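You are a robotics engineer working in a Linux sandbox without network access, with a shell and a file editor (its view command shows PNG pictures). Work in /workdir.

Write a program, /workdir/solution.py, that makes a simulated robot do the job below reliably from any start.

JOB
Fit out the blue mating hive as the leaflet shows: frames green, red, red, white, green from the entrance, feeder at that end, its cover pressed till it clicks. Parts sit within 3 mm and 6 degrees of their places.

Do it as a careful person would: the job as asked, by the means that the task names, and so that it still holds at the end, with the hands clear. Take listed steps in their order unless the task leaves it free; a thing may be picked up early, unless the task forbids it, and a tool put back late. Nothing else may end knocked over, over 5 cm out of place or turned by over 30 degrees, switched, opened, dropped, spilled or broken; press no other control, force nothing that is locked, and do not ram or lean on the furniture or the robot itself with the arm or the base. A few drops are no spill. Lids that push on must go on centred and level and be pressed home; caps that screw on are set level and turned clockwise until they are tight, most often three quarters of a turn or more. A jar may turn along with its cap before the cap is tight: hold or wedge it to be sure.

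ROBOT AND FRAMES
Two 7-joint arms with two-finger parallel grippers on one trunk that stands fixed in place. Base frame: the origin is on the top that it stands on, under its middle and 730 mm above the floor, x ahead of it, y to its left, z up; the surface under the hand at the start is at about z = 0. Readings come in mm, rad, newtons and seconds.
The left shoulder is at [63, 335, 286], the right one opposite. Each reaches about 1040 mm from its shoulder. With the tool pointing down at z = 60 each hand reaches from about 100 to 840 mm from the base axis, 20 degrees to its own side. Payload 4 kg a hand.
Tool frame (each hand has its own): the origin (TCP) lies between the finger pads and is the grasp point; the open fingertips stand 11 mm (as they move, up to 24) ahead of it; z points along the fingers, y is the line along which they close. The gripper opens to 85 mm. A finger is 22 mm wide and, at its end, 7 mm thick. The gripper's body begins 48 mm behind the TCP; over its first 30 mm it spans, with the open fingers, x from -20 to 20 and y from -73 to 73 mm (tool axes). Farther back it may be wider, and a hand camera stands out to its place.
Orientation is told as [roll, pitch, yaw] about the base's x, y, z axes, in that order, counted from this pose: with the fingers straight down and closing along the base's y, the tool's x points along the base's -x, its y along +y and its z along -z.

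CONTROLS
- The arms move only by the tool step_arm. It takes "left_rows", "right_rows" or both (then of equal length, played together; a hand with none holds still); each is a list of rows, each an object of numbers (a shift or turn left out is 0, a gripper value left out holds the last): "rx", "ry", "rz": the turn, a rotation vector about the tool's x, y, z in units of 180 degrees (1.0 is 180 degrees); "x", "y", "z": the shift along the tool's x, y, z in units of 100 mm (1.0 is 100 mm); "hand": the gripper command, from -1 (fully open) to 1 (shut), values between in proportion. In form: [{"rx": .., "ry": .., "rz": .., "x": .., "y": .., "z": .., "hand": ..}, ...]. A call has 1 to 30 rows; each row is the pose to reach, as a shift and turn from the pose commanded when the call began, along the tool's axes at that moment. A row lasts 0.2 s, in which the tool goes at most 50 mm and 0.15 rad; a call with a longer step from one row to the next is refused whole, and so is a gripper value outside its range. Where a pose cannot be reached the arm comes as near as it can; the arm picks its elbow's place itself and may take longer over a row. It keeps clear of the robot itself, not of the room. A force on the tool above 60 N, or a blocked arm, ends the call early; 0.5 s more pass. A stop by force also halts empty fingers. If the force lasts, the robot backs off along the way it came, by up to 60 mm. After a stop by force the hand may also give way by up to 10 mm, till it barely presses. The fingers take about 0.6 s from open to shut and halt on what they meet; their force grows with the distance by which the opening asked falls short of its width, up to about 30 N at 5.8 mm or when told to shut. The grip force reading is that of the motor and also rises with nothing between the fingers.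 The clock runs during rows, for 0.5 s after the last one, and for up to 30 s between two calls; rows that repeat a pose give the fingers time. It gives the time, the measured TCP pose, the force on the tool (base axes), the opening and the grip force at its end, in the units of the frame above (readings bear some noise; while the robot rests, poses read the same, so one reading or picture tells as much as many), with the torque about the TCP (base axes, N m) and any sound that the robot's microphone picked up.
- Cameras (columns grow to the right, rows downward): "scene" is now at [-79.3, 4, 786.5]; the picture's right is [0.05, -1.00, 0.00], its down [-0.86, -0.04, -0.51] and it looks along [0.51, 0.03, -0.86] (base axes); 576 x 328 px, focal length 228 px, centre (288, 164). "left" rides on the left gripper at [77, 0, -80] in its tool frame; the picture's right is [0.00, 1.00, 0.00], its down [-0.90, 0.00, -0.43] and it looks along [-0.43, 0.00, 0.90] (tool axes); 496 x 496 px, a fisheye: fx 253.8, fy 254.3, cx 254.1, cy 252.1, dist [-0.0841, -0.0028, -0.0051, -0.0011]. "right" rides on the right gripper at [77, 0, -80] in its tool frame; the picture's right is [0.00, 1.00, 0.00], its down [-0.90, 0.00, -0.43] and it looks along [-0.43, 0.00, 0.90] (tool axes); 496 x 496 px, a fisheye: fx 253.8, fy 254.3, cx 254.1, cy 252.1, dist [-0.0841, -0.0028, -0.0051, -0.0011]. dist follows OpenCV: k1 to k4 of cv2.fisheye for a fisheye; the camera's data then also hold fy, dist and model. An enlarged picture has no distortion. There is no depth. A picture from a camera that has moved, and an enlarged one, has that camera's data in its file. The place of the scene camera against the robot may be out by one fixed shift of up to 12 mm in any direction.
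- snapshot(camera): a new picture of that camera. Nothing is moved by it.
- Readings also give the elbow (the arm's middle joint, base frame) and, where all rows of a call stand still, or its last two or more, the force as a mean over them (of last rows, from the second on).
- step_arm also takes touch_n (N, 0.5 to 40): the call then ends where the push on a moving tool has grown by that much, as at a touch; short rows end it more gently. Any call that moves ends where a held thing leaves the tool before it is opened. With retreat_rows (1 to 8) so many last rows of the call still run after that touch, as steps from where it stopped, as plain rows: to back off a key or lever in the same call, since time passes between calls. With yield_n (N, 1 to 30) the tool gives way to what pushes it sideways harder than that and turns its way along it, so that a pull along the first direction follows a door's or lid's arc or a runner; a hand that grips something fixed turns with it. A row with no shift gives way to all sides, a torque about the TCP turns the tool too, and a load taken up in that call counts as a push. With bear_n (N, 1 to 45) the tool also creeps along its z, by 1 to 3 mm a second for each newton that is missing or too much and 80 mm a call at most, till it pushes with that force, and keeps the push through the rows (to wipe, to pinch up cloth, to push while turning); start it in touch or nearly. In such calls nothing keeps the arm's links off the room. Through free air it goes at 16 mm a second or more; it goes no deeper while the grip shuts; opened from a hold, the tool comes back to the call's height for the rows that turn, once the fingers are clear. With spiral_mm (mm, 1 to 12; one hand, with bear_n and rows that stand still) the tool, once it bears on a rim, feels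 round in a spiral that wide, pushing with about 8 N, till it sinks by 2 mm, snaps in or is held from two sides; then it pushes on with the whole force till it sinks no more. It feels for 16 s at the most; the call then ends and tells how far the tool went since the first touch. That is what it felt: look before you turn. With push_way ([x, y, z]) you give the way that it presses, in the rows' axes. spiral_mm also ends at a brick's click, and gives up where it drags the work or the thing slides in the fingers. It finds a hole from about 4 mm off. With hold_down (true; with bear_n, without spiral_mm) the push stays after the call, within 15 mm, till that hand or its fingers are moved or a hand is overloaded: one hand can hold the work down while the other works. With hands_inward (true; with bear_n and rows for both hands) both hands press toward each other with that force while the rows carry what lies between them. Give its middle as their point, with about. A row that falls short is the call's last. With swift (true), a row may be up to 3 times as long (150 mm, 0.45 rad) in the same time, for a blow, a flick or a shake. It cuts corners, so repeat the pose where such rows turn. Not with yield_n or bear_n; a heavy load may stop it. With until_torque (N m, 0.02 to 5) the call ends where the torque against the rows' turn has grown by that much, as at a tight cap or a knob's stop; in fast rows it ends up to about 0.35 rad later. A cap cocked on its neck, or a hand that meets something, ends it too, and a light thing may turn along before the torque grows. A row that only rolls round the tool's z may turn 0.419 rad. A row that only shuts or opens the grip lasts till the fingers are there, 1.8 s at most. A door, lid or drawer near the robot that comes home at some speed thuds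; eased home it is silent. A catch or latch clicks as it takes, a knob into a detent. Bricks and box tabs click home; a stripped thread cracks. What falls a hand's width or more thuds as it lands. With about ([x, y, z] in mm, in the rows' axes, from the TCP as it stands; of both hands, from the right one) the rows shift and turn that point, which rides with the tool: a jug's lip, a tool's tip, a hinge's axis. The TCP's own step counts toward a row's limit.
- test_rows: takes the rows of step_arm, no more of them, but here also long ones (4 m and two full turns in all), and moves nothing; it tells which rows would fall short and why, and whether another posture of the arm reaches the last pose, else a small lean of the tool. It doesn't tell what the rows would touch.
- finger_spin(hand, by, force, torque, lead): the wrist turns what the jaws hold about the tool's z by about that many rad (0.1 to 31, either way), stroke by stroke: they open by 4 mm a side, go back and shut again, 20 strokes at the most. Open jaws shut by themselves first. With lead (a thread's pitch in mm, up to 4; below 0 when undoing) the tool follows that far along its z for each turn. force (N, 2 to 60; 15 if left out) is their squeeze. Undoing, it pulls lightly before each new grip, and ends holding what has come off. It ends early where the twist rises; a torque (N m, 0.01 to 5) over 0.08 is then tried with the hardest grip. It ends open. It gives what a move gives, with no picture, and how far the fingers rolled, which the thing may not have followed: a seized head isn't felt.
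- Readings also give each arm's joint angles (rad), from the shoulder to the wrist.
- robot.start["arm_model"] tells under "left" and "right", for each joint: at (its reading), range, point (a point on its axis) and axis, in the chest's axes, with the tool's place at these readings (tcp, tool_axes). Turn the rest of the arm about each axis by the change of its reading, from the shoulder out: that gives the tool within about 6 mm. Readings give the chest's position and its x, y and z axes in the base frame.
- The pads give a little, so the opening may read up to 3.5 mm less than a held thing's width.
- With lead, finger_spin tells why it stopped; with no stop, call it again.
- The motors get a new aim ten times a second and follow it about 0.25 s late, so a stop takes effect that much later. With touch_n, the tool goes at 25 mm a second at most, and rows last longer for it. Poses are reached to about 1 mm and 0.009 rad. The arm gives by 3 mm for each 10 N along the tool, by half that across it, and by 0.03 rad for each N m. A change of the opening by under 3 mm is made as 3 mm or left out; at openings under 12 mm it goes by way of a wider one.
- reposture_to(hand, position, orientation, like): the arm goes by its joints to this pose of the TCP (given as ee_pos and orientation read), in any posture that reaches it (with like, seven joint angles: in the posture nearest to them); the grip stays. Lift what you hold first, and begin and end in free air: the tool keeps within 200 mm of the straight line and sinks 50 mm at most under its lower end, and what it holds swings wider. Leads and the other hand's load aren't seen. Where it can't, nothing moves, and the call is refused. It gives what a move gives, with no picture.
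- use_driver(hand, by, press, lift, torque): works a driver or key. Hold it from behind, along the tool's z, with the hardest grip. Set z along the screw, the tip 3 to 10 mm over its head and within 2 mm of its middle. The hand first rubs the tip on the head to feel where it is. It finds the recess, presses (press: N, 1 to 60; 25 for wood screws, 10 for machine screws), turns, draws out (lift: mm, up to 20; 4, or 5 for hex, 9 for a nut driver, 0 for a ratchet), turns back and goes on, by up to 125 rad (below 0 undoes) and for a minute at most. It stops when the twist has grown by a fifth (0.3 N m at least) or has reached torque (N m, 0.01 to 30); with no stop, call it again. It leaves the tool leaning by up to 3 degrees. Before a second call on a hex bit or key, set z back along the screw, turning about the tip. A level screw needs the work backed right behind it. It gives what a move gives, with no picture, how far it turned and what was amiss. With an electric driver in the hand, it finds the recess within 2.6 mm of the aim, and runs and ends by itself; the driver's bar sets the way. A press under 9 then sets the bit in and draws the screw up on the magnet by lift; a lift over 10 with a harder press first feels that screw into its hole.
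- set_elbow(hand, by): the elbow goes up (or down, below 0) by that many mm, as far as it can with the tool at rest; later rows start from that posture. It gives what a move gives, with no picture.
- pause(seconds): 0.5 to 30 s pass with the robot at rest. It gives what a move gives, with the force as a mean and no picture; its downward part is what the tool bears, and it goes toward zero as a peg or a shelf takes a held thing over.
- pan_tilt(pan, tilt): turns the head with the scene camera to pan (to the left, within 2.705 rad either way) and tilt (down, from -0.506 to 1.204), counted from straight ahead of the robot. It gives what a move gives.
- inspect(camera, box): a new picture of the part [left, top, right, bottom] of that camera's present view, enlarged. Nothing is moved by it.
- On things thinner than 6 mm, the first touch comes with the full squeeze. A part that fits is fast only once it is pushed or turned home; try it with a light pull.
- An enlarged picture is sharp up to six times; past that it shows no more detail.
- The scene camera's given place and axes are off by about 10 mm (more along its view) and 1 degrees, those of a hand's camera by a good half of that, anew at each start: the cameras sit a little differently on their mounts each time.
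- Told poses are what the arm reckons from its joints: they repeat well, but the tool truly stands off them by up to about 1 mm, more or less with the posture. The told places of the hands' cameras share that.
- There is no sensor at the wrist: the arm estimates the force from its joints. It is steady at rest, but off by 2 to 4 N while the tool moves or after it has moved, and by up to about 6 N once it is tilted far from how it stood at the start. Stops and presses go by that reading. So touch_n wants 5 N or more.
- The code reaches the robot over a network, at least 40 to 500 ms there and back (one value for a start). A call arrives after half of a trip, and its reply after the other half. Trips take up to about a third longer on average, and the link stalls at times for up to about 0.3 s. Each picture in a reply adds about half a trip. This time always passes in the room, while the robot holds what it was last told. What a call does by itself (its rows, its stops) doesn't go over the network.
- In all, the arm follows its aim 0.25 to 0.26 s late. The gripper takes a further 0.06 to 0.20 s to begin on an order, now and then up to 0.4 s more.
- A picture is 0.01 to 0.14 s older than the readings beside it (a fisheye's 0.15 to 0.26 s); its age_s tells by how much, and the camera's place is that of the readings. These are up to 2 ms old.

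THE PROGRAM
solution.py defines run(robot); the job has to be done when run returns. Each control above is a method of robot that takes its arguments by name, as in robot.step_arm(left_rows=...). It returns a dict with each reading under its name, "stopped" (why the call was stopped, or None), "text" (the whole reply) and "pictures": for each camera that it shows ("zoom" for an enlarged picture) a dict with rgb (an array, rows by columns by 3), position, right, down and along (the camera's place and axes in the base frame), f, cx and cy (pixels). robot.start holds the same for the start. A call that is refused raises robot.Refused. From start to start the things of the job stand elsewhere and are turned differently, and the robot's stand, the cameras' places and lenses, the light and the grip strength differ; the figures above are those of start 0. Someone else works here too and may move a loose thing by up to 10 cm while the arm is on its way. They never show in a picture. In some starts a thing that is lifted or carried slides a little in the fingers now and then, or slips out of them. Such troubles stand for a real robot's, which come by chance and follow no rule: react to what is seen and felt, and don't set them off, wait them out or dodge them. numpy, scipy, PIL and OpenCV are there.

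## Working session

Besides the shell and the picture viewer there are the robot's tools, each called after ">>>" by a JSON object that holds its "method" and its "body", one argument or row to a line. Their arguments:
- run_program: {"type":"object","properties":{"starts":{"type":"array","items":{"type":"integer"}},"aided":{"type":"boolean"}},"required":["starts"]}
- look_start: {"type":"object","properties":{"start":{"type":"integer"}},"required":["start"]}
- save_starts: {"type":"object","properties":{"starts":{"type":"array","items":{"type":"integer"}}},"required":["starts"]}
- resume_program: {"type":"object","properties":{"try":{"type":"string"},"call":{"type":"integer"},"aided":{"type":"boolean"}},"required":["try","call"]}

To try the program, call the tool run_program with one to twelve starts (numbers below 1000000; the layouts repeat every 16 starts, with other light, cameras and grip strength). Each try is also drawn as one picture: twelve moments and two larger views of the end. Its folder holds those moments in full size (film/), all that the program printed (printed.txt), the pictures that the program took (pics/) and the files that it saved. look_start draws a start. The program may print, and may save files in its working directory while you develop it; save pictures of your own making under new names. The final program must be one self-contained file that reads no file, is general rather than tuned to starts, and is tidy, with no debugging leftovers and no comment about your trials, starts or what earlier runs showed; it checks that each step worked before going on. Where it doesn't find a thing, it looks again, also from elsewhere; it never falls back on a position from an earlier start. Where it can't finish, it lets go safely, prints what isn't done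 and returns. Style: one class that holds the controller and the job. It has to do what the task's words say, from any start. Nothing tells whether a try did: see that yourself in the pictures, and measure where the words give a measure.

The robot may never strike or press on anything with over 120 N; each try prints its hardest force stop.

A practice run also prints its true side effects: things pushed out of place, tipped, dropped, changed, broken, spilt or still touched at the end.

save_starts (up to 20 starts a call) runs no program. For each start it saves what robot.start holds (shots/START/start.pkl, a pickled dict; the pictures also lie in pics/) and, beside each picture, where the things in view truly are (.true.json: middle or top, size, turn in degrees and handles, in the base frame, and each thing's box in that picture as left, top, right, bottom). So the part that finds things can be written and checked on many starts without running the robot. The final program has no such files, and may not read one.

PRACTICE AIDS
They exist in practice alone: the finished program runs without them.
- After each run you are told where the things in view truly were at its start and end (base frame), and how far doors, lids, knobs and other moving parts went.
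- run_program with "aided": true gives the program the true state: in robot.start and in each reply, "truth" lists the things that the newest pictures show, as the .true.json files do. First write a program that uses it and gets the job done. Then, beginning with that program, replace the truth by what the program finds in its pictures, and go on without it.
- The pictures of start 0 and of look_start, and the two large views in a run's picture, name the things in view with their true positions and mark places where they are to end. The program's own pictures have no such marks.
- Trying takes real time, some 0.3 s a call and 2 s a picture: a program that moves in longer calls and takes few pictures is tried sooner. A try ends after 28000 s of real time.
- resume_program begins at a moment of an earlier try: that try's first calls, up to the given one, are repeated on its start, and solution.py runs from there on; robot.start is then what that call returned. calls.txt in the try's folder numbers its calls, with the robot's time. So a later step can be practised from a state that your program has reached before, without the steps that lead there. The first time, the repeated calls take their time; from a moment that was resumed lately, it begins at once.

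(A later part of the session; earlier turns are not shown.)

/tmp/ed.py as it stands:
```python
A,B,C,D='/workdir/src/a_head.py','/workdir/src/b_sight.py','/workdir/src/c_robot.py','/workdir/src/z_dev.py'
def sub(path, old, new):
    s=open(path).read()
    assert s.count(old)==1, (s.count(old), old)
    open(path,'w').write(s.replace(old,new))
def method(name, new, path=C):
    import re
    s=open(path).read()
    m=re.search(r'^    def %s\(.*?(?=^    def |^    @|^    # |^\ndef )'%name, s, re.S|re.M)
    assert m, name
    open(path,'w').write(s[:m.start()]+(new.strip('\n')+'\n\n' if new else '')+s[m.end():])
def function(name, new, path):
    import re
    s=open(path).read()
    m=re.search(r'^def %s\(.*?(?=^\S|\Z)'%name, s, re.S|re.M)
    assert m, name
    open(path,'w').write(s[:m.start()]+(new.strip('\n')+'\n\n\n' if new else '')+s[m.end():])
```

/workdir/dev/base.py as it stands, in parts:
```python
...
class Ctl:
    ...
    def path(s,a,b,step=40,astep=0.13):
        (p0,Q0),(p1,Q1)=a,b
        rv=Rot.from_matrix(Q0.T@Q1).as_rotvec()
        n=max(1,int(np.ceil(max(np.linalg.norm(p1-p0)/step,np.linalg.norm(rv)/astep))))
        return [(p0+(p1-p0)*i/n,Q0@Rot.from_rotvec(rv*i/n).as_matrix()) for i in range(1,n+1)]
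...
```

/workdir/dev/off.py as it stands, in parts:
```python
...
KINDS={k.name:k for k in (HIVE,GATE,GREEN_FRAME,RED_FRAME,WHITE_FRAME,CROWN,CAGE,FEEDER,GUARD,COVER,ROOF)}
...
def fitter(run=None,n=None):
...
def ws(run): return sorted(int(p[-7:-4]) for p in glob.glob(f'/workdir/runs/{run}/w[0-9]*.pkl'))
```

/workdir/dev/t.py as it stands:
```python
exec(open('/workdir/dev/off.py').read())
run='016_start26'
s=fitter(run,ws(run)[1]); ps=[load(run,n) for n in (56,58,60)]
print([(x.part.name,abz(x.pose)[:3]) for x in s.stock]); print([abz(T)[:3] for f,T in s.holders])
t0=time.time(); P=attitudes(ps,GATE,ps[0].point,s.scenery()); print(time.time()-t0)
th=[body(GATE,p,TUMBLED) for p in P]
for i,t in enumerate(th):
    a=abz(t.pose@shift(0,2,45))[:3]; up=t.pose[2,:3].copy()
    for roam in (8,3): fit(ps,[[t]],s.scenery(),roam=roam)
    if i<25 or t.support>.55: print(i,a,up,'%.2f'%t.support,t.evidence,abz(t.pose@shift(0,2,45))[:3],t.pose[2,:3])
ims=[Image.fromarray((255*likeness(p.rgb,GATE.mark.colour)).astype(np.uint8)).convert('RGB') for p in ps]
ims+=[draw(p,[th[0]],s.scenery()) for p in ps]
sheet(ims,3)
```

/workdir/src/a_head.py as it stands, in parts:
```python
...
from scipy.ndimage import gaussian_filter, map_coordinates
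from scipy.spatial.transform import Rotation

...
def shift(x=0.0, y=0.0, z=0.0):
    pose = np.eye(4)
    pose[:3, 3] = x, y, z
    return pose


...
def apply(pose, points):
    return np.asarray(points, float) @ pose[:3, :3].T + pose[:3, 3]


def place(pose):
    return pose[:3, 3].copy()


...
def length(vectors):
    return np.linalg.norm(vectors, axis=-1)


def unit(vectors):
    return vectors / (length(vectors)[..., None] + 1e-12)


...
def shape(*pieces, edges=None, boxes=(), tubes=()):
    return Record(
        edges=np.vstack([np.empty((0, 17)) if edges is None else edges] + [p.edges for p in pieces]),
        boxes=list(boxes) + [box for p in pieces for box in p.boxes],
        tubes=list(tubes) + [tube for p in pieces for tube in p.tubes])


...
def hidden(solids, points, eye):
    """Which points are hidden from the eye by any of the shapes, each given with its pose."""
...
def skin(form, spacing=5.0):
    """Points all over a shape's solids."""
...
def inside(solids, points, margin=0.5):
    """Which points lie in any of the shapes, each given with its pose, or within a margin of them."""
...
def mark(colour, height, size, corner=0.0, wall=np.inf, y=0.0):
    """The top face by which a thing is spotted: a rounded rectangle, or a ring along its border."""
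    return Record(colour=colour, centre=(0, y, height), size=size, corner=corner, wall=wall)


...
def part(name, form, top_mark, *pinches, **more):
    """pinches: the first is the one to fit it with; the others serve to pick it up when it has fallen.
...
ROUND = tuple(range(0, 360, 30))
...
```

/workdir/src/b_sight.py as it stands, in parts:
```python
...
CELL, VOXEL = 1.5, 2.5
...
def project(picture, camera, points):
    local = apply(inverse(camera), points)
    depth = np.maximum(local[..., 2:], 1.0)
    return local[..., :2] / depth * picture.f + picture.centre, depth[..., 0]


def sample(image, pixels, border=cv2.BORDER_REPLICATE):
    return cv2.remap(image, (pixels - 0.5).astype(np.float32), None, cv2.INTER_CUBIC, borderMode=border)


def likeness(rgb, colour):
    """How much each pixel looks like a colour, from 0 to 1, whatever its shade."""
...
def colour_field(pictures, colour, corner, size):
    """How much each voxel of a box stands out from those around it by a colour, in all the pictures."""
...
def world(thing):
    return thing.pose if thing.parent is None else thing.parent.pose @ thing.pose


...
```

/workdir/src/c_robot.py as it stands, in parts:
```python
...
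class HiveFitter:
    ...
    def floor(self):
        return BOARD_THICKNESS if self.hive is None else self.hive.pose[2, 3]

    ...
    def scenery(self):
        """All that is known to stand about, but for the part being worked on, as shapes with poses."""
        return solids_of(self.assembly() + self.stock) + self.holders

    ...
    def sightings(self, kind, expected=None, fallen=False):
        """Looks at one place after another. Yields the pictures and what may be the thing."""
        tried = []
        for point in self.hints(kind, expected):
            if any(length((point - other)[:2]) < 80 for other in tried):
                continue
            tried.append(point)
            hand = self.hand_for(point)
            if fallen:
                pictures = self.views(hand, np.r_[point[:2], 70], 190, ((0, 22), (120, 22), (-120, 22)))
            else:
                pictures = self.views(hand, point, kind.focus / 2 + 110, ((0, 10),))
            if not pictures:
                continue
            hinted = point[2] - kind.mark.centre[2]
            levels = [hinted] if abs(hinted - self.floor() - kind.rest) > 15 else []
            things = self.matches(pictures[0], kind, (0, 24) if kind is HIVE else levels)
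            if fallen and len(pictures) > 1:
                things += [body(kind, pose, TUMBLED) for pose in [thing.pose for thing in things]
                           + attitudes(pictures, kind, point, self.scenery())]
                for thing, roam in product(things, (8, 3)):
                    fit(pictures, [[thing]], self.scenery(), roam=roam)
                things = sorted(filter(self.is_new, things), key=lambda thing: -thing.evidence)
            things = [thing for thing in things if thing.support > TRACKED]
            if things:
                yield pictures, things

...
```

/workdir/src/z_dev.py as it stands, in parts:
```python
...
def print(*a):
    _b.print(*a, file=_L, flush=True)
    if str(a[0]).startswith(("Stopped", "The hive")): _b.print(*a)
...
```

View /tmp/m.png

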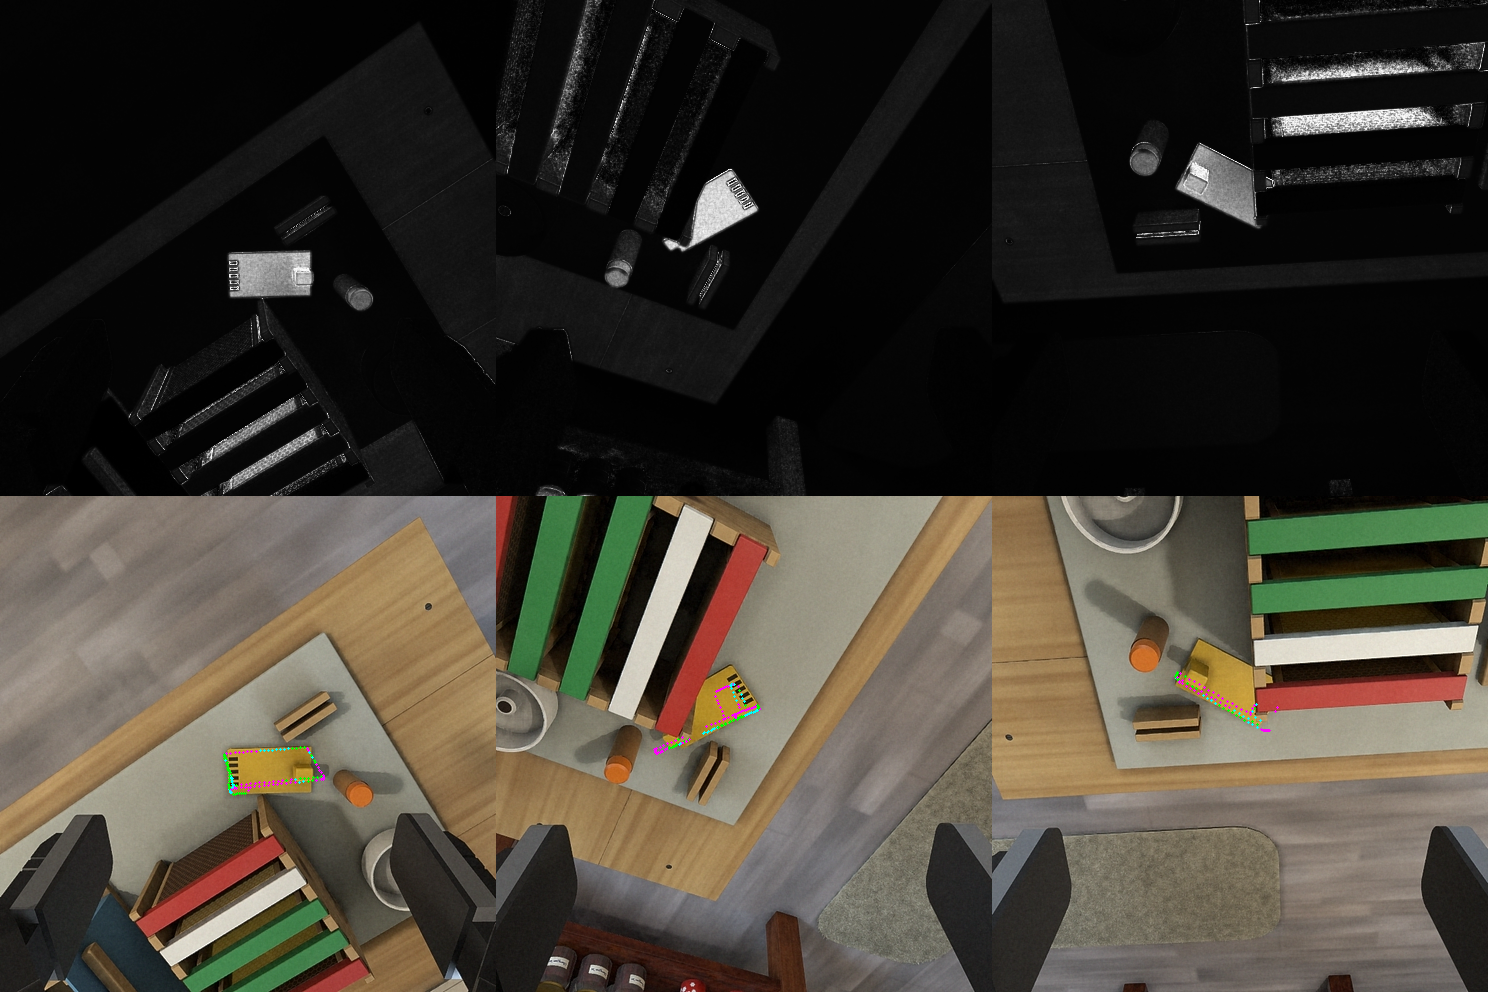

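```bash
cd /workdir && cat > /tmp/e1.py <<'EOF'
exec(open('/tmp/ed.py').read())
sub(A,"from scipy.spatial.transform import Rotation","from scipy.spatial import ConvexHull\nfrom scipy.spatial.transform import Rotation")
function('attitudes','''
def probes_of(kind):
    """Points just inside those edges of a part that have the colour of its top."""
    edges = kind.shape.edges
    edges = edges[(edges[:, 14:] == edges[edges[:, 2].argmax(), 14:]).all(1)]
    edges = edges[np.random.default_rng(0).permutation(len(edges))[:60]]
    return edges[:, :3] + unit(edges[:, 6:9] + edges[:, 9:12]) * (edges[:, 12:13] - 1.5)


def settled(kind, turns, random):
    """Tips each attitude of a part over till a face of its hull, most often a large one, is underneath."""
    hull = ConvexHull(skin(kind.shape, 50))
    corners = hull.points[hull.simplices]
    areas = length(np.cross(corners[:, 1] - corners[:, 0], corners[:, 2] - corners[:, 0]))
    normals = turns.apply(random.choice(hull.equations[:, :3], len(turns), p=areas / areas.sum()))
    return Rotation.from_rotvec(unit(np.cross(Z, normals)) * np.arccos(-normals[:, 2:])) * turns


def attitudes(pictures, kind, point, solids, count=30):
    """Unlike poses near a point in which a part best fills what has its colour: some in which it
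    lies on a level surface, and as many in which it is turned any way."""
    corner = np.array([point[0] - 180, point[1] - 180, -5])
    field = colour_field(pictures, kind.mark.colour, corner, (360, 360, 260))
    voxels = np.argwhere(field > 0.01)
    field[tuple(voxels[inside(solids, corner + VOXEL * voxels, 6)].T)] = 0
    odds = field[tuple(voxels.T)].astype(float) ** 4
    random, centre = np.random.default_rng(0), probes_of(kind).mean(0)
    probes, telling = probes_of(kind) - centre, slice(2 if kind.twins == ROUND else 1, 3)

    def scores(turns, places):
        points = probes @ turns.as_matrix().transpose(0, 2, 1) + places[:, None]
        return map_coordinates(field, ((points - corner) / VOXEL).T, order=1).mean(0)

    def search(turns, axes):
        places = corner + VOXEL * random.choice(voxels, len(turns), p=odds / odds.sum())
        places -= turns.apply(random.choice(probes, len(turns)))
        best, poses = scores(turns, places), []
        for stride in np.geomspace(10, 0.7, 60):
            nudges = stride * random.normal(size=(2, len(turns), 3)) * random.random((len(turns), 1))
            new_turns = Rotation.from_rotvec(axes * nudges[0] / length(probes).max()) * turns
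            better = scores(new_turns, places + nudges[1])
            gains = (better > best)[:, None]
            best = np.maximum(best, better)
            keep = np.argsort(-best)[:max(int(0.93 * len(best)), 800)]
            turns = Rotation.from_quat(np.where(gains, new_turns.as_quat(), turns.as_quat())[keep])
            places, best = (places + gains * nudges[1])[keep], best[keep]
        for rotation, at in zip(turns.as_matrix(), places):
            pose = shift(*at - rotation @ centre)
            pose[:3, :3] = rotation
            if len(poses) < count and all(length(apply(other, centre) - at) > 10
                                          or length((other - pose)[:3, telling].T).max() > 0.2 for other in poses):
                poses.append(pose)
        return poses

    turns = Rotation.from_quat(random.normal(size=(8000, 4)))
    return search(settled(kind, turns, random), Z) + search(turns, np.ones(3)) if odds.any() else []


def tint(pictures, thing, screens):
    """How much a body has its part's colour, from 0 to 1, in the pictures that show it best."""
    points, looks = apply(world(thing), probes_of(thing.part)), []
    for picture in pictures:
        camera = picture.pose @ picture.mount.pose
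        shows = ~hidden(picture.grippers + screens, points, place(camera))
        pixels = project(picture, camera, points[None])[0]
        looks += list(sample(likeness(picture.rgb, thing.part.mark.colour), pixels, cv2.BORDER_CONSTANT)[0, shows])
    return np.percentile(looks + [0], 70)
''',B)
EOF
python3 /tmp/e1.py && python3 dev/t.py | awk 'NR>2' | awk '$0 ~ / 0\.[789][0-9] -?[0-9]+\.0 /' | head; cat > dev/t2.py <<'EOF'
exec(open('/workdir/dev/off.py').read())
import os
for d in sorted(glob.glob('/workdir/runs/01[56]_*')):
    run=os.path.basename(d); out=[]
    for n in ws(run):
        s=fitter(run,n); out.append('%s %.2f'%(s.thing.part.name[:8],tint(s.pics,s.thing,s.scenery())))
    print(run,', '.join(out))
EOF
python3 dev/t2.py
```

```text
7 [332.86  81.29  34.7 ] [ 0.8 -0.6 -0. ] 0.70 113.0 [334.8  77.2  23.3] [ 0.5  -0.87  0.01]
015_start24 entrance 0.61, green fr 0.87, green fr 0.87, red fram 0.92, red fram 0.91, white fr 1.01, green fr 0.89, crown bo 0.72, queen ca 0.98, feeder 0.99, bee guar 0.94, feeder c 0.91, feeder c 0.89, roof 0.67
015_start32 entrance 0.67, green fr 0.85, red fram 0.93, red fram 0.91, white fr 0.99, green fr 0.88, crown bo 0.80, queen ca 0.98, feeder 0.92, bee guar 0.83, bee guar 0.85, feeder c 0.95, roof 0.75
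016_start24 entrance 0.62, entrance 0.75, green fr 0.88, green fr 0.86, crown bo 0.74, crown bo 0.73, queen ca 0.97, queen ca 0.89, feeder 0.99, feeder 0.93, bee guar 0.94, bee guar 0.93, feeder c 0.92, feeder c 0.87, roof 0.68, roof 0.68
016_start25 entrance 0.58, entrance 0.70, green fr 0.89, green fr 0.89, crown bo 0.82, crown bo 0.82, crown bo 0.88
016_start26 entrance 0.69, entrance 0.03, green fr 0.91, green fr 0.92, crown bo 0.75, crown bo 0.74, queen ca 0.98, queen ca 0.97, feeder 0.94, feeder 0.84, bee guar 0.87, bee guar 0.91, feeder c 0.95, feeder c 0.91, roof 0.71, roof 0.67, roof 0.69, roof 0.68, roof 0.70
016_start27 entrance 0.51, entrance 0.74, entrance 0.65, green fr 0.91, crown bo 0.89, crown bo 0.84, crown bo 0.86, crown bo 0.85, crown bo 0.87
```

```bash
cd /workdir && python3 dev/t.py | awk 'NR>2' | head -34
```

```text
2.300140142440796
0 [341.54  63.09  40.29] [-0.  0. -1.] 0.27 -177.0 [332.85  69.99  37.53] [ 0.13  0.11 -0.99]
1 [354.92  66.48  37.24] [-0.8 -0.6 -0. ] 0.54 26.0 [337.28  74.84  29.02] [-0.54 -0.84  0.02]
2 [360.37  76.17  23.32] [ 1. -0. -0.] 0.26 -174.0 [350.67  88.8    2.92] [ 0.99 -0.04  0.11]
3 [339.44  65.48  46.35] [ 0.  -0.1 -1. ] 0.21 -195.0 [337.23  64.61  27.17] [-0.03 -0.07 -1.  ]
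4 [342.92  63.79  51.21] [ 0.  -0.1 -1. ] 0.32 -130.0 [342.67  63.85  50.22] [-0.16 -0.03 -0.99]
5 [336.07  90.45 -17.54] [-0.  0.  1.] 0.25 -213.0 [336.02  90.12 -19.6 ] [-0.05  0.19  0.98]
6 [356.75  74.56  78.  ] [-0.  -0.1 -1. ] 0.22 -197.0 [355.85  70.8   62.32] [-0.13 -0.01 -0.99]
7 [332.86  81.29  34.7 ] [ 0.8 -0.6 -0. ] 0.70 113.0 [334.8  77.2  23.3] [ 0.5  -0.87  0.01]
8 [318.59  79.5   48.42] [ 0.  -0.1 -1. ] 0.23 -181.0 [319.75  83.43  29.84] [-0.03 -0.02 -1.  ]
9 [334.1   79.95  33.62] [-0.8 -0.6 -0. ] 0.59 55.0 [335.84  76.9   28.5 ] [-0.58 -0.82  0.04]
10 [323.39  76.5   18.26] [-0.8 -0.6 -0. ] 0.61 68.0 [332.8   73.96  15.9 ] [-0.72 -0.67  0.18]
11 [341.84  75.54  39.06] [0. 0. 1.] 0.18 -266.0 [342.85  76.44  36.85] [ 0.14 -0.12  0.98]
12 [337.9   62.68  56.65] [-0.  -0.1 -1. ] 0.23 -176.0 [332.63  61.49  36.87] [-0.1  -0.06 -0.99]
13 [347.53  70.98  36.98] [ 0.8 -0.6 -0. ] 0.61 67.0 [336.11  76.19  27.74] [ 0.54 -0.84 -0.05]
14 [352.4   52.55  23.38] [-0.  1. -0.] 0.28 -181.0 [353.39  61.77  17.32] [0.16 0.99 0.04]
15 [325.08  85.47  35.34] [-0.8 -0.6  0. ] 0.52 14.0 [334.02  79.95  30.21] [-0.65 -0.75 -0.11]
16 [340.53  74.44  44.37] [ 0.  -0.1 -1. ] 0.27 -167.0 [338.29  81.3   47.63] [ 0.08 -0.12 -0.99]
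17 [335.31  87.26  49.17] [ 0.  -0.1 -1. ] 0.19 -264.0 [333.78 100.94  19.28] [ 0.02  0.22 -0.98]
18 [336.13  90.34  44.08] [-0.  -0.1 -1. ] 0.21 -229.0 [333.11  87.59  38.39] [ 0.06 -0.08 -0.99]
19 [335.87  92.61  61.78] [-0.  -0.1 -1. ] 0.24 -216.0 [338.36 100.53  51.58] [ 0.03 -0.27 -0.96]
20 [315.58 112.33  19.51] [-1.  0.  0.] 0.16 -274.0 [313.03 109.27  25.54] [-0.92  0.09  0.37]
21 [319.52  72.28   4.68] [ 0. -0.  1.] 0.26 -150.0 [311.44  77.67   6.12] [-0.16 -0.04  0.99]
22 [335.32  94.06  49.73] [-0. -0. -1.] 0.22 -240.0 [339.31 101.35  27.83] [ 0.06 -0.15 -0.99]
23 [302.    62.89  19.56] [-1. -0.  0.] 0.28 -140.0 [301.33  72.09   4.23] [-0.94  0.24 -0.25]
24 [359.26  97.43  40.46] [ 0. -1.  0.] 0.17 -164.0 [342.45  90.72  46.97] [-0.16 -0.97 -0.16]
```

```bash
cd /workdir && cat > /tmp/e1.py <<'EOF'
exec(open('/tmp/ed.py').read())
function('settled','''
def resting_turns(kind):
    """An attitude for each large face of a part's hull, with that face underneath."""
    hull = ConvexHull(skin(kind.shape, 50))
    corners, normals = hull.points[hull.simplices], hull.equations[:, :3]
    areas = length(np.cross(corners[:, 1] - corners[:, 0], corners[:, 2] - corners[:, 0]))
    if kind.twins == ROUND:
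        normals = np.outer(length(normals[:, :2]), X) + normals * Z
    faces, owners = np.unique(normals.round(1), axis=0, return_inverse=True)
    return [Rotation.align_vectors([-Z], [unit(face)])[0]
            for face in faces[np.bincount(owners.ravel(), areas) > 0.03 * areas.sum()]]
''',B)
function('attitudes','''
def attitudes(pictures, kind, point, solids, levels):
    """Unlike poses near a point in which a part best fills what has its colour: some turned any way,
    and some for each way in which it can lie on a surface at one of these levels."""
    corner = np.array([point[0] - 180, point[1] - 180, -5])
    field = colour_field(pictures, kind.mark.colour, corner, (360, 360, 260))
    voxels = np.argwhere(field > 0.01)
    field[tuple(voxels[inside(solids, corner + VOXEL * voxels, 6)].T)] = 0
    odds = field[tuple(voxels.T)].astype(float) ** 4
    random, centre = np.random.default_rng(0), probes_of(kind).mean(0)
    probes, telling = probes_of(kind) - centre, slice(2 if kind.twins == ROUND else 1, 3)

    def scores(turns, places):
        points = probes @ turns.as_matrix().transpose(0, 2, 1) + places[:, None]
        return map_coordinates(field, ((points - corner) / VOXEL).T, order=1).mean(0)

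    def search(turns, count, heights=None):
        places = corner + VOXEL * random.choice(voxels, len(turns), p=odds / odds.sum())
        places -= turns.apply(random.choice(probes, len(turns)))
        freedom = np.ones((2, 1, 3))
        if heights is not None:
            places[:, 2], freedom[:, 0] = random.choice(heights, len(turns)), (Z, X + Y)
        best, poses = scores(turns, places), []
        for stride in np.geomspace(10, 0.7, 60):
            nudges = stride * freedom * random.normal(size=(2, len(turns), 3)) * random.random((len(turns), 1))
            new_turns = Rotation.from_rotvec(nudges[0] / length(probes).max()) * turns
            better = scores(new_turns, places + nudges[1])
            gains = (better > best)[:, None]
            best = np.maximum(best, better)
            keep = np.argsort(-best)[:max(int(0.93 * len(best)), 20 * count)]
            turns = Rotation.from_quat(np.where(gains, new_turns.as_quat(), turns.as_quat())[keep])
            places, best = (places + gains * nudges[1])[keep], best[keep]
        for rotation, at in zip(turns.as_matrix(), places):
            pose = shift(*at - rotation @ centre)
            pose[:3, :3] = rotation
            if len(poses) < count and all(length(apply(other, centre) - at) > 10
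                                          or length((other - pose)[:3, telling].T).max() > 0.2 for other in poses):
                poses.append(pose)
        return poses

    if not odds.any():
        return []
    found = search(Rotation.from_quat(random.normal(size=(8000, 4))), 40)
    for lying, level in product(resting_turns(kind), levels):
        height = level - lying.apply(skin(kind.shape, 50) - centre)[:, 2].min()
        found += search(Rotation.from_rotvec(np.outer(random.uniform(0, 2 * np.pi, 1000), Z)) * lying, 3, height)
    return found
''',B)
sub(B,"def search(turns, count, heights=None):","def search(turns, count, height=None):")
sub(B,"""        if heights is not None:
            places[:, 2], freedom[:, 0] = random.choice(heights, len(turns)), (Z, X + Y)""","""        if height is not None:
            places[:, 2], freedom[:, 0] = height, (Z, X + Y)""")
sub(B,'''in the pictures that show it best."""''','''where the pictures show it."""''')
sub(C,"attitudes(pictures, kind, point, self.scenery())]","attitudes(pictures, kind, point, self.scenery(), (0, self.floor()))]")
EOF
python3 /tmp/e1.py && sed -i 's/s.scenery()); print(time/s.scenery(),(0,12)); print(time/; s/if i<25 or t.support>.55/if t.support>.6/' dev/t.py && python3 dev/t.py | awk 'NR>2'; python3 - <<'EOF'
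exec(open('/workdir/dev/off.py').read())
for k in KINDS.values(): print(k.name,[r.inv().apply(-Z).round(1).tolist() for r in resting_turns(k)])
EOF
```

```text
2.239590644836426
13 [318.98  74.44  29.59] [-0.89 -0.4  -0.22] 0.93 221.0 [333.64  74.1   12.73] [-0.05 -1.   -0.02]
29 [347.05  68.29  12.45] [ 0.86 -0.39  0.32] 0.68 115.0 [336.2   76.82   4.51] [ 0.58 -0.81  0.1 ]
41 [324.15  73.42  21.13] [ 0.8 -0.6 -0. ] 0.60 64.0 [330.88  69.43  23.18] [ 0.67 -0.74  0.03]
43 [333.28  80.88  33.13] [ 0.8 -0.6  0. ] 0.69 109.0 [334.73  77.31  23.2 ] [ 0.49 -0.87  0.02]
44 [348.44  72.37  33.13] [ 0.8 -0.6  0. ] 0.61 74.0 [336.52  76.53  29.62] [ 0.59 -0.8  -0.05]
50 [342.06  65.98  13.95] [-0.  1.  0.] 0.66 128.0 [335.68  71.91  16.83] [-0.01  1.   -0.06]
62 [330.36  64.41  29.08] [ 0.   -0.95  0.32] 0.84 181.0 [334.82  73.02  15.25] [-0.02 -1.    0.02]
66 [320.89  68.23  21.13] [-0.8 -0.6 -0. ] 0.62 74.0 [329.82  69.84  25.18] [-0.7  -0.71  0.05]
hive [[-1.0, 0.0, -0.1], [-0.9, 0.0, 0.4], [0.0, -1.0, -0.0], [0.0, 0.0, -1.0], [0.0, 0.0, 1.0], [0.0, 1.0, 0.2], [0.9, 0.0, 0.4], [1.0, 0.0, -0.1]]
entrance gate [[-0.8, 0.6, -0.0], [0.0, -1.0, -0.0], [0.0, 0.1, 1.0], [0.0, 0.9, -0.3], [0.8, 0.6, -0.0]]
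green frame [[-1.0, 0.0, -0.2], [0.0, -1.0, -0.0], [0.0, 0.0, -1.0], [0.0, 0.0, 1.0], [0.0, 1.0, -0.0], [1.0, 0.0, -0.2]]
red frame [[-1.0, 0.0, -0.2], [0.0, -1.0, -0.0], [0.0, 0.0, -1.0], [0.0, 0.0, 1.0], [0.0, 1.0, -0.0], [1.0, 0.0, -0.2]]
white frame [[-1.0, 0.0, -0.2], [0.0, -1.0, -0.0], [0.0, 0.0, -1.0], [0.0, 0.0, 1.0], [0.0, 1.0, -0.0], [1.0, 0.0, -0.2]]
crown board [[-0.5, 0.0, 0.8], [0.0, -0.2, 1.0], [0.0, 0.0, -1.0], [0.0, 0.2, 1.0], [0.5, 0.0, 0.8]]
queen cage [[0.0, 0.0, -1.0], [0.0, 0.0, 1.0], [1.0, 0.0, -0.1], [1.0, 0.0, -0.0]]
feeder [[0.0, 0.0, 1.0], [0.2, 0.0, -1.0], [1.0, 0.0, -0.0]]
bee guard [[0.0, 0.0, -1.0], [0.0, 0.0, 1.0], [1.0, 0.0, -0.0]]
feeder cover [[0.0, 0.0, -1.0], [0.0, 0.0, 1.0], [0.4, 0.0, 0.9], [1.0, 0.0, -0.0]]
roof [[-1.0, 0.0, -0.0], [-0.3, 0.0, 1.0], [0.0, -1.0, -0.0], [0.0, -0.4, 0.9], [0.0, 0.0, -1.0], [0.0, 0.4, 0.9], [0.0, 1.0, -0.0], [0.3, 0.0, 1.0], [1.0, 0.0, -0.0]]
```

```bash
cd /workdir; wc -l src/*.py; cat src/a_head.py
```

```text
  341 src/a_head.py
  284 src/b_sight.py
  797 src/c_robot.py
   96 src/z_dev.py
 1518 total
"""Fits out the mating hive: gate, frames, crown board, queen cage, feeder, bee guard, cover, roof.

Things are spotted by the colour and outline of their tops, and then measured by fitting their
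edges to pictures from the hand cameras, which are first calibrated on the hive. One hand carries
a part while the other watches, so the part is lined up by sight before it is lowered by touch.

Lengths are in mm and angles in degrees. A pose is a 4 x 4 matrix. A thing's own frame has its
origin under its middle and z up; the hive's y points to its entrance.
"""
from itertools import combinations, product
from types import SimpleNamespace as Record

import cv2
import numpy as np
from scipy.ndimage import gaussian_filter, map_coordinates
from scipy.spatial import ConvexHull
from scipy.spatial.transform import Rotation

X, Y, Z = EYE = np.eye(3)


# Poses

def shift(x=0.0, y=0.0, z=0.0):
    pose = np.eye(4)
    pose[:3, 3] = x, y, z
    return pose


def turn(x=0.0, y=0.0, z=0.0):
    pose = np.eye(4)
    pose[:3, :3] = Rotation.from_rotvec([x, y, z], degrees=True).as_matrix()
    return pose


def twist(step):
    return shift(*step[:3]) @ turn(*step[3:])


def inverse(pose):
    return np.linalg.inv(pose)


def between(start, end):
    """The shift and turn that lead from one pose to another, in the axes of the first."""
    way = inverse(start) @ end
    return np.r_[way[:3, 3], Rotation.from_matrix(way[:3, :3]).as_rotvec(degrees=True)]


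def blend(start, end, share):
    return start @ twist(between(start, end) * share)


def apply(pose, points):
    return np.asarray(points, float) @ pose[:3, :3].T + pose[:3, 3]


def place(pose):
    return pose[:3, 3].copy()


def bearing(vector):
    return np.degrees(np.arctan2(vector[1], vector[0]))


def levelled(pose):
    """The part of a pose that is a turn about z."""
    return turn(z=bearing(pose[:, 0]))


def length(vectors):
    return np.linalg.norm(vectors, axis=-1)


def unit(vectors):
    return vectors / (length(vectors)[..., None] + 1e-12)


# Shapes: points on edges, to be sought in pictures, and solids, which hide what is behind them.
# An edge point has a direction, the normals of its two faces, a radius of rounding, a flag that
# tells if it shows between two visible faces, and weights on log RGB by which its thing stands out.

BLUE, WOOD, RED, GREEN = (-1, 0, 1), (1, 0, -1), (1, -1, 0), (-0.5, 1, -0.5)
YELLOW, ORANGE, WHITE, PLAIN = (0, 1, -1), (1, -0.5, -0.5), (0, 0, 1), (0, 0, 0)
TOP, FOOT, POSTS = "x-+ x++ y-+ y++ ", "x-- x+- y-- y+- ", "z-- z-+ z+- z++ "


def shape(*pieces, edges=None, boxes=(), tubes=()):
    return Record(
        edges=np.vstack([np.empty((0, 17)) if edges is None else edges] + [p.edges for p in pieces]),
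        boxes=list(boxes) + [box for p in pieces for box in p.boxes],
        tubes=list(tubes) + [tube for p in pieces for tube in p.tubes])


def edge(points, direction, face, other_face, colour, rounding=0.0, crease=True):
    columns = points, direction, face, other_face, [rounding], [crease], colour
    return shape(edges=np.hstack(
        [np.broadcast_to(column, (len(points), np.shape(column)[-1])) for column in columns]))


def block(x, y, z, colour=PLAIN, edges="", rounding=0.0, crease=True):
    """A box. The edge 'x+-' runs along x, on the high side in y and the low side in z."""
    low, high = np.sort([x, y, z], axis=1).T.astype(float)
    pieces = []
    for name in edges.split():
        axis = "xyz".index(name[0])
        faces = np.delete(EYE, axis, 0) * [[1 if sign == "+" else -1] for sign in name[1:]]
        size = high - low - 2 * rounding
        count = int(np.clip(size[axis] / 4, 7, 20))
        along = np.outer((np.arange(count) + 0.5) / count - 0.5, EYE[axis])
        points = (low + high) / 2 + size * (faces.sum(0) / 2 + along)
        pieces.append(edge(points, EYE[axis], *faces, colour, rounding, crease))
    inset = 0.05 + 0.3 * rounding
    return shape(*pieces, boxes=[(low + inset, high - inset)])


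def circle(radius, z, colour=PLAIN, face=(1, 0), other_face=(0, 1), y=0.0, crease=True):
    """A round edge; the normals of its faces are given as (outward, upward)."""
    angles = np.linspace(0, 2 * np.pi, int(np.clip(2 * radius, 24, 64)), endpoint=False)
    out = np.stack([np.cos(angles), np.sin(angles), 0 * angles], 1)
    faces = [unit(out * outward + Z * upward) for outward, upward in (face, other_face)]
    return edge(out * radius + (0, y, z), np.cross(Z, out), *faces, colour, crease=crease)


def cylinder(radius, foot, top, colour=PLAIN, bevel=0.0, bore=0.0):
    axis = np.outer(np.linspace(foot + 1, top - bevel - 1, int(np.clip((top - foot) / 3, 1, 10))), Z)
    pieces = [edge(axis, Z, a * X, b * Y, colour, radius, False) for a in (-1, 1) for b in (-1, 1)]
    pieces.append(circle(radius, foot, colour, other_face=(0, -1)))
    if bevel:
        pieces.append(circle(radius, top - bevel, colour, other_face=(1, 1), crease=False))
    pieces.append(circle(radius - bevel, top, colour, face=(1, bevel and 1)))
    if bore:
        pieces.append(circle(bore, top, colour, face=(-1, 0)))
    return shape(*pieces, tubes=[(radius, bore, foot, top - bevel / 2)])


def hive_shape():
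    pieces = [block((-77, 77), (-99.5, 130.4), (0, 10), WOOD, "x++ y-+ y++", 1.5, False)]
    for side, out, inward in ((-1, "-", "+"), (1, "+", "-")):
        posts = f"y{out}+ z{out}- z{out}+"
        pieces += [
            block((side * 73, side * 77), (-99.5, 99.5), (10, 133), BLUE, posts, crease=False),
            block((-77, 77), (side * 95.5, side * 99.5), (10, 133), BLUE, f"x{out}+", crease=False),
            block((side * 76, side * 89), (-91, 91), (94, 104), WOOD, f"y{out}+ y{out}-", 1.5, False),
            block((side * 25.5, side * 33), (99.5, 108.2), (10, 50), WOOD,
                  f"y{out}+ x++ z{out}+ z{out}-", 1),
            block((side * 18.8, side * 25.5), (104.7, 108.2), (10, 50), WOOD,
                  f"y{inward}+ x++ z{inward}+ z{inward}-", 1)]
    return shape(*pieces)


def frame_shape(colour):
    return shape(block((-72, 72), (-9, 9), (90, 100), colour, TOP + FOOT + POSTS, 1),
                 block((52, 58), (-9, 9), (0, 90), PLAIN, "z+- z++", 0.5),
                 block((-58, -52), (-9, 9), (0, 90), PLAIN, "z-- z-+", 0.5),
                 block((-52, 52), (-7, 7), (0, 90)))


def finger_lead(opening):
    """How far the fingertips stand ahead of the TCP."""
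    return np.sqrt(57.2 ** 2 - (opening / 2 - 5.7) ** 2) - 32.8


def gripper_shape(opening, margin=0.0):
    tip, pad = finger_lead(opening), opening / 2
    pieces = [block((-21, 21), (-70, 70), (-80, -55))]
    for side in (-1, 1):
        pieces += [block((-11, 11), (side * pad, side * (pad + 7.5)), (tip - 38, tip)),
                   block((-11.5, 11.5), (side * (pad + 3), side * (pad + 15)), (-55, tip - 13)),
                   block((-17, 17), (side * min(pad, 15), side * (pad / 2 + 51)), (-55, tip - 44))]
    return shape(boxes=[(low - margin, high + margin) for piece in pieces for low, high in piece.boxes],
                 tubes=[(46, 0, -300, -72)])


def hand_shape(opening):
    """The gripper with its cameras and the wrist."""
    return shape(gripper_shape(opening), block((-66, 100), (-19, 19), (-118, -73)), tubes=[(85, 0, -200, -165)])


def outline(form, eye):
    """The edge points of a shape as seen from the eye, which is given in the shape's frame."""
    middle, direction, face, other_face, rounding, crease, colour = np.split(
        form.edges, [3, 6, 9, 12, 13, 14], axis=1)
    sight = unit(eye - middle)
    facing = ((face * sight).sum(1) > 0).astype(int) + ((other_face * sight).sum(1) > 0)
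    ridge = unit(face + other_face)
    side = unit(np.cross(direction, sight))
    side *= np.where((side * ridge).sum(1) < 0, -1, 1)[:, None]
    normal = np.where(facing[:, None] == 2, ridge, side)
    shows = (facing == 1) | ((facing == 2) & (crease[:, 0] > 0))
    points = middle + normal * rounding
    return points[shows], direction[shows], normal[shows], (colour * (facing[:, None] == 1))[shows]


def hidden(solids, points, eye):
    """Which points are hidden from the eye by any of the shapes, each given with its pose."""
    result = np.zeros(len(points), bool)
    for form, pose in solids:
        start = apply(inverse(pose), points)
        way = apply(inverse(pose), eye) - start
        way = np.where(abs(way) < 1e-9, 1e-9, way)
        for low, high in form.boxes:
            ends = (low - start) / way, (high - start) / way
            result |= np.maximum(np.minimum(*ends).max(1), 0) < np.minimum(np.maximum(*ends).min(1), 1)
        for radius, bore, foot, top in form.tubes:
            ends = [(z - start[:, 2]) / way[:, 2] for z in (foot + 0.3, top - 0.3)]
            enter, leave = np.maximum(np.minimum(*ends), 0), np.minimum(np.maximum(*ends), 1)
            nearest = -(start * way)[:, :2].sum(1) / (way * way)[:, :2].sum(1)
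            inner, first, last = (length((start + way * share[:, None])[:, :2])
                                  for share in (np.clip(nearest, enter, leave), enter, leave))
            result |= (enter < leave) & (inner < radius - 0.3) & (np.maximum(first, last) > bore + 0.1)
    return result


def skin(form, spacing=5.0):
    """Points all over a shape's solids."""
    def ticks(low, high):
        return np.linspace(low, high, int((high - low) / spacing) + 2)

    points = [circle(radius, z).edges[:, :3] for radius, _, foot, top in form.tubes for z in ticks(foot, top)]
    for low, high in form.boxes:
        grid = np.stack(np.meshgrid(*map(ticks, low, high)), -1).reshape(-1, 3)
        points.append(grid[((grid == low) | (grid == high)).any(1)])
    return np.vstack(points)


def inside(solids, points, margin=0.5):
    """Which points lie in any of the shapes, each given with its pose, or within a margin of them."""
    result = np.zeros(len(points), bool)
    for form, pose in solids:
        x, y, z = apply(inverse(pose), points).T.copy()
        for low, high in form.boxes:
            centre, half = (low + high) / 2, (high - low) / 2 + margin
            result |= (abs(x - centre[0]) < half[0]) & (abs(y - centre[1]) < half[1]) & (abs(z - centre[2]) < half[2])
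        for radius, bore, foot, top in form.tubes:
            out = np.hypot(x, y)
            result |= (out > bore - margin) & (out < radius + margin) & (z > foot - margin) & (z < top + margin)
    return result


# The kit

def mark(colour, height, size, corner=0.0, wall=np.inf, y=0.0):
    """The top face by which a thing is spotted: a rounded rectangle, or a ring along its border."""
    return Record(colour=colour, centre=(0, y, height), size=size, corner=corner, wall=wall)


def pinch(width, at, leans, room=7.0):
    """A way to grip a part. at: a pose between the pads, with y across them and z toward the hand.
    leans: of the hand about that y. room: for each finger as it comes in."""
    return Record(width=width, at=at, leans=leans, room=room)


def fan(widest, step=15):
    return tuple(range(-widest, widest + 1, step))


def part(name, form, top_mark, *pinches, **more):
    """pinches: the first is the one to fit it with; the others serve to pick it up when it has fallen.
    rest, sunk: height of its foot where it is stored, and how much of it the holder there hides.
    twins: turns about z that leave it the same.
    sway: how readily a picture is believed that shows it tilted. focus: the reach of a picture of it.
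    near: height over its seat at which it is about to engage. short: at which the way down may end.
    standoff: how far it keeps from its seat along y till then."""
    usual = dict(rest=0, sunk=-1, holder=shape(), twins=(0,), sway=8, focus=80, short=2.0, standoff=0)
    return Record(name=name, shape=form, mark=top_mark, pinches=pinches, **{**usual, **more})


def frame(name, colour, key):
    rack = shape(*(block((side * 59, side * 69), (-28, 28), (-7, 100)) for side in (-1, 1)))
    return part(f"{name} frame", frame_shape(key), mark(colour, 100, (144, 18)),
                pinch(18, shift(z=97), fan(40, 10), room=3.5),
                pinch(10, shift(71, 0, 95) @ turn(x=90), fan(180, 30)),
                rest=7, sunk=89, holder=rack, twins=(0, 180), near=23, short=5.5, focus=125)


BOARD_THICKNESS = 12.0
ROUND = tuple(range(0, 360, 30))
CROSSWISE = turn(z=-90)
HANDLE_BROWN = (110, 45, 32)
HIVE = part("hive", hive_shape(), mark((50, 100, 140), 133, (154, 199), wall=5), focus=150)
HIVE_BULK = block((-77, 77), (-99.5, 99.5), (0, 133))
GATE = part("entrance gate",
            shape(block((-25, 25), (0, 4), (0, 90), YELLOW, TOP + FOOT + POSTS),
                  block((-7, 7), (1, 29), (70, 88), YELLOW, "x++ x+- y-+ y++ y-- y+- z-+ z++", 1.5)),
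            mark((215, 170, 35), 88, (14, 29), y=14.5),
            pinch(14, shift(0, 29.3, 79) @ CROSSWISE, (0, 8, 13, 16, 18, -10, -20, -30, -40, -50)),
            pinch(50, shift(0, 2, 38) @ CROSSWISE, range(60, 181, 15)),
            pinch(50, shift(0, 6.5, 38) @ CROSSWISE, range(-180, -59, 15)),
            sunk=45, holder=block((-30, 30), (-7, 11), (0, 45)), near=45, short=7.0, standoff=8, focus=100)
GREEN_FRAME = frame("green", (70, 150, 70), GREEN)
RED_FRAME = frame("red", (210, 60, 50), RED)
WHITE_FRAME = frame("white", (240, 240, 235), WHITE)
CROWN = part("crown board",
             shape(block((-72, 72), (-94.5, 94.5), (0, 7), WOOD, TOP + FOOT),
                   circle(12.8, 7, face=(-1, 0), y=47), circle(7.6, 7, face=(-1, 0), y=-52.5),
                   block((-45, 45), (-20, -8), (7, 25), RED, TOP + POSTS, 1.5)),
             mark(HANDLE_BROWN, 25, (90, 12), y=-14),
             pinch(12, shift(0, -14, 16), fan(40, 10)), near=12, focus=135)
CAGE = part("queen cage", shape(cylinder(11, 50, 64, ORANGE, bevel=2), cylinder(6.5, 0, 50, ORANGE)),
            mark((235, 120, 45), 64, (22, 22), 11),
            pinch(22, shift(z=57.7) @ CROSSWISE, fan(12, 6)),
            pinch(13, shift(z=22), range(60, 181, 15)),
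            rest=3, sunk=49.5, holder=shape(tubes=[(11, 7, -3, 47)]), twins=ROUND, sway=1, near=55)
FEEDER = part("feeder",
              shape(cylinder(40, 6, 37, bore=37), circle(6, 26), shape(tubes=[(9, 0, 0, 25), (40, 0, 6, 9)])),
              mark((235, 232, 225), 37, (80, 80), 40, wall=3),
              pinch(18, shift(z=17) @ CROSSWISE, fan(12, 6)),
              rest=4, twins=ROUND, near=11, focus=95)
GUARD = part("bee guard",
             shape(cylinder(14, 0, 25, BLUE, bevel=1), circle(11, 0, face=(-1, 0), other_face=(0, -1))),
             mark((130, 180, 205), 25, (28, 28), 14),
             pinch(28, shift(z=12) @ CROSSWISE, fan(12, 6)),
             pinch(28, shift(z=8), range(75, 181, 15)),
             twins=ROUND, sway=0.2, near=22, focus=70)
COVER = part("feeder cover", shape(cylinder(41, 3, 6, GREEN), cylinder(12, 6, 19, bevel=2)),
             mark((70, 150, 70), 6, (82, 82), 41),
             pinch(24, shift(z=13.5) @ CROSSWISE, (0,)), twins=ROUND, near=9, short=3.5)
ROOF = part("roof",
            shape(block((-86, 86), (-108.5, 108.5), (82, 83), PLAIN, TOP),
                  block((-85, 85), (-107.5, 107.5), (0, 82), PLAIN, FOOT + POSTS),
                  block((-10, 10), (-60, 60), (83, 104), RED, TOP + POSTS, 2)),
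            mark(HANDLE_BROWN, 104, (20, 120)),
            pinch(20, shift(z=91.5) @ CROSSWISE, fan(20, 10)), twins=(0, 180), near=30, focus=170)

# The leaflet's steps: a part, the thing that takes it, and its seat in that thing's frame.
STEPS = [
    (GATE, HIVE, shift(0, 100.1, 10)),
    (GREEN_FRAME, HIVE, shift(0, 70, 25)),
    (RED_FRAME, HIVE, shift(0, 35, 25)),
    (RED_FRAME, HIVE, shift(0, 0, 25)),
    (WHITE_FRAME, HIVE, shift(0, -35, 25)),
    (GREEN_FRAME, HIVE, shift(0, -70, 25)),
    (CROWN, HIVE, shift(0, 0, 126)),
    (CAGE, CROWN, shift(0, -52.5, -43)),
    (FEEDER, CROWN, shift(0, 47, 1)),
    (GUARD, FEEDER, shift(0, 0, 9)),
    (COVER, FEEDER, shift(0, 0, 35)),
    (ROOF, HIVE, shift(0, 0, 108)),
]
```

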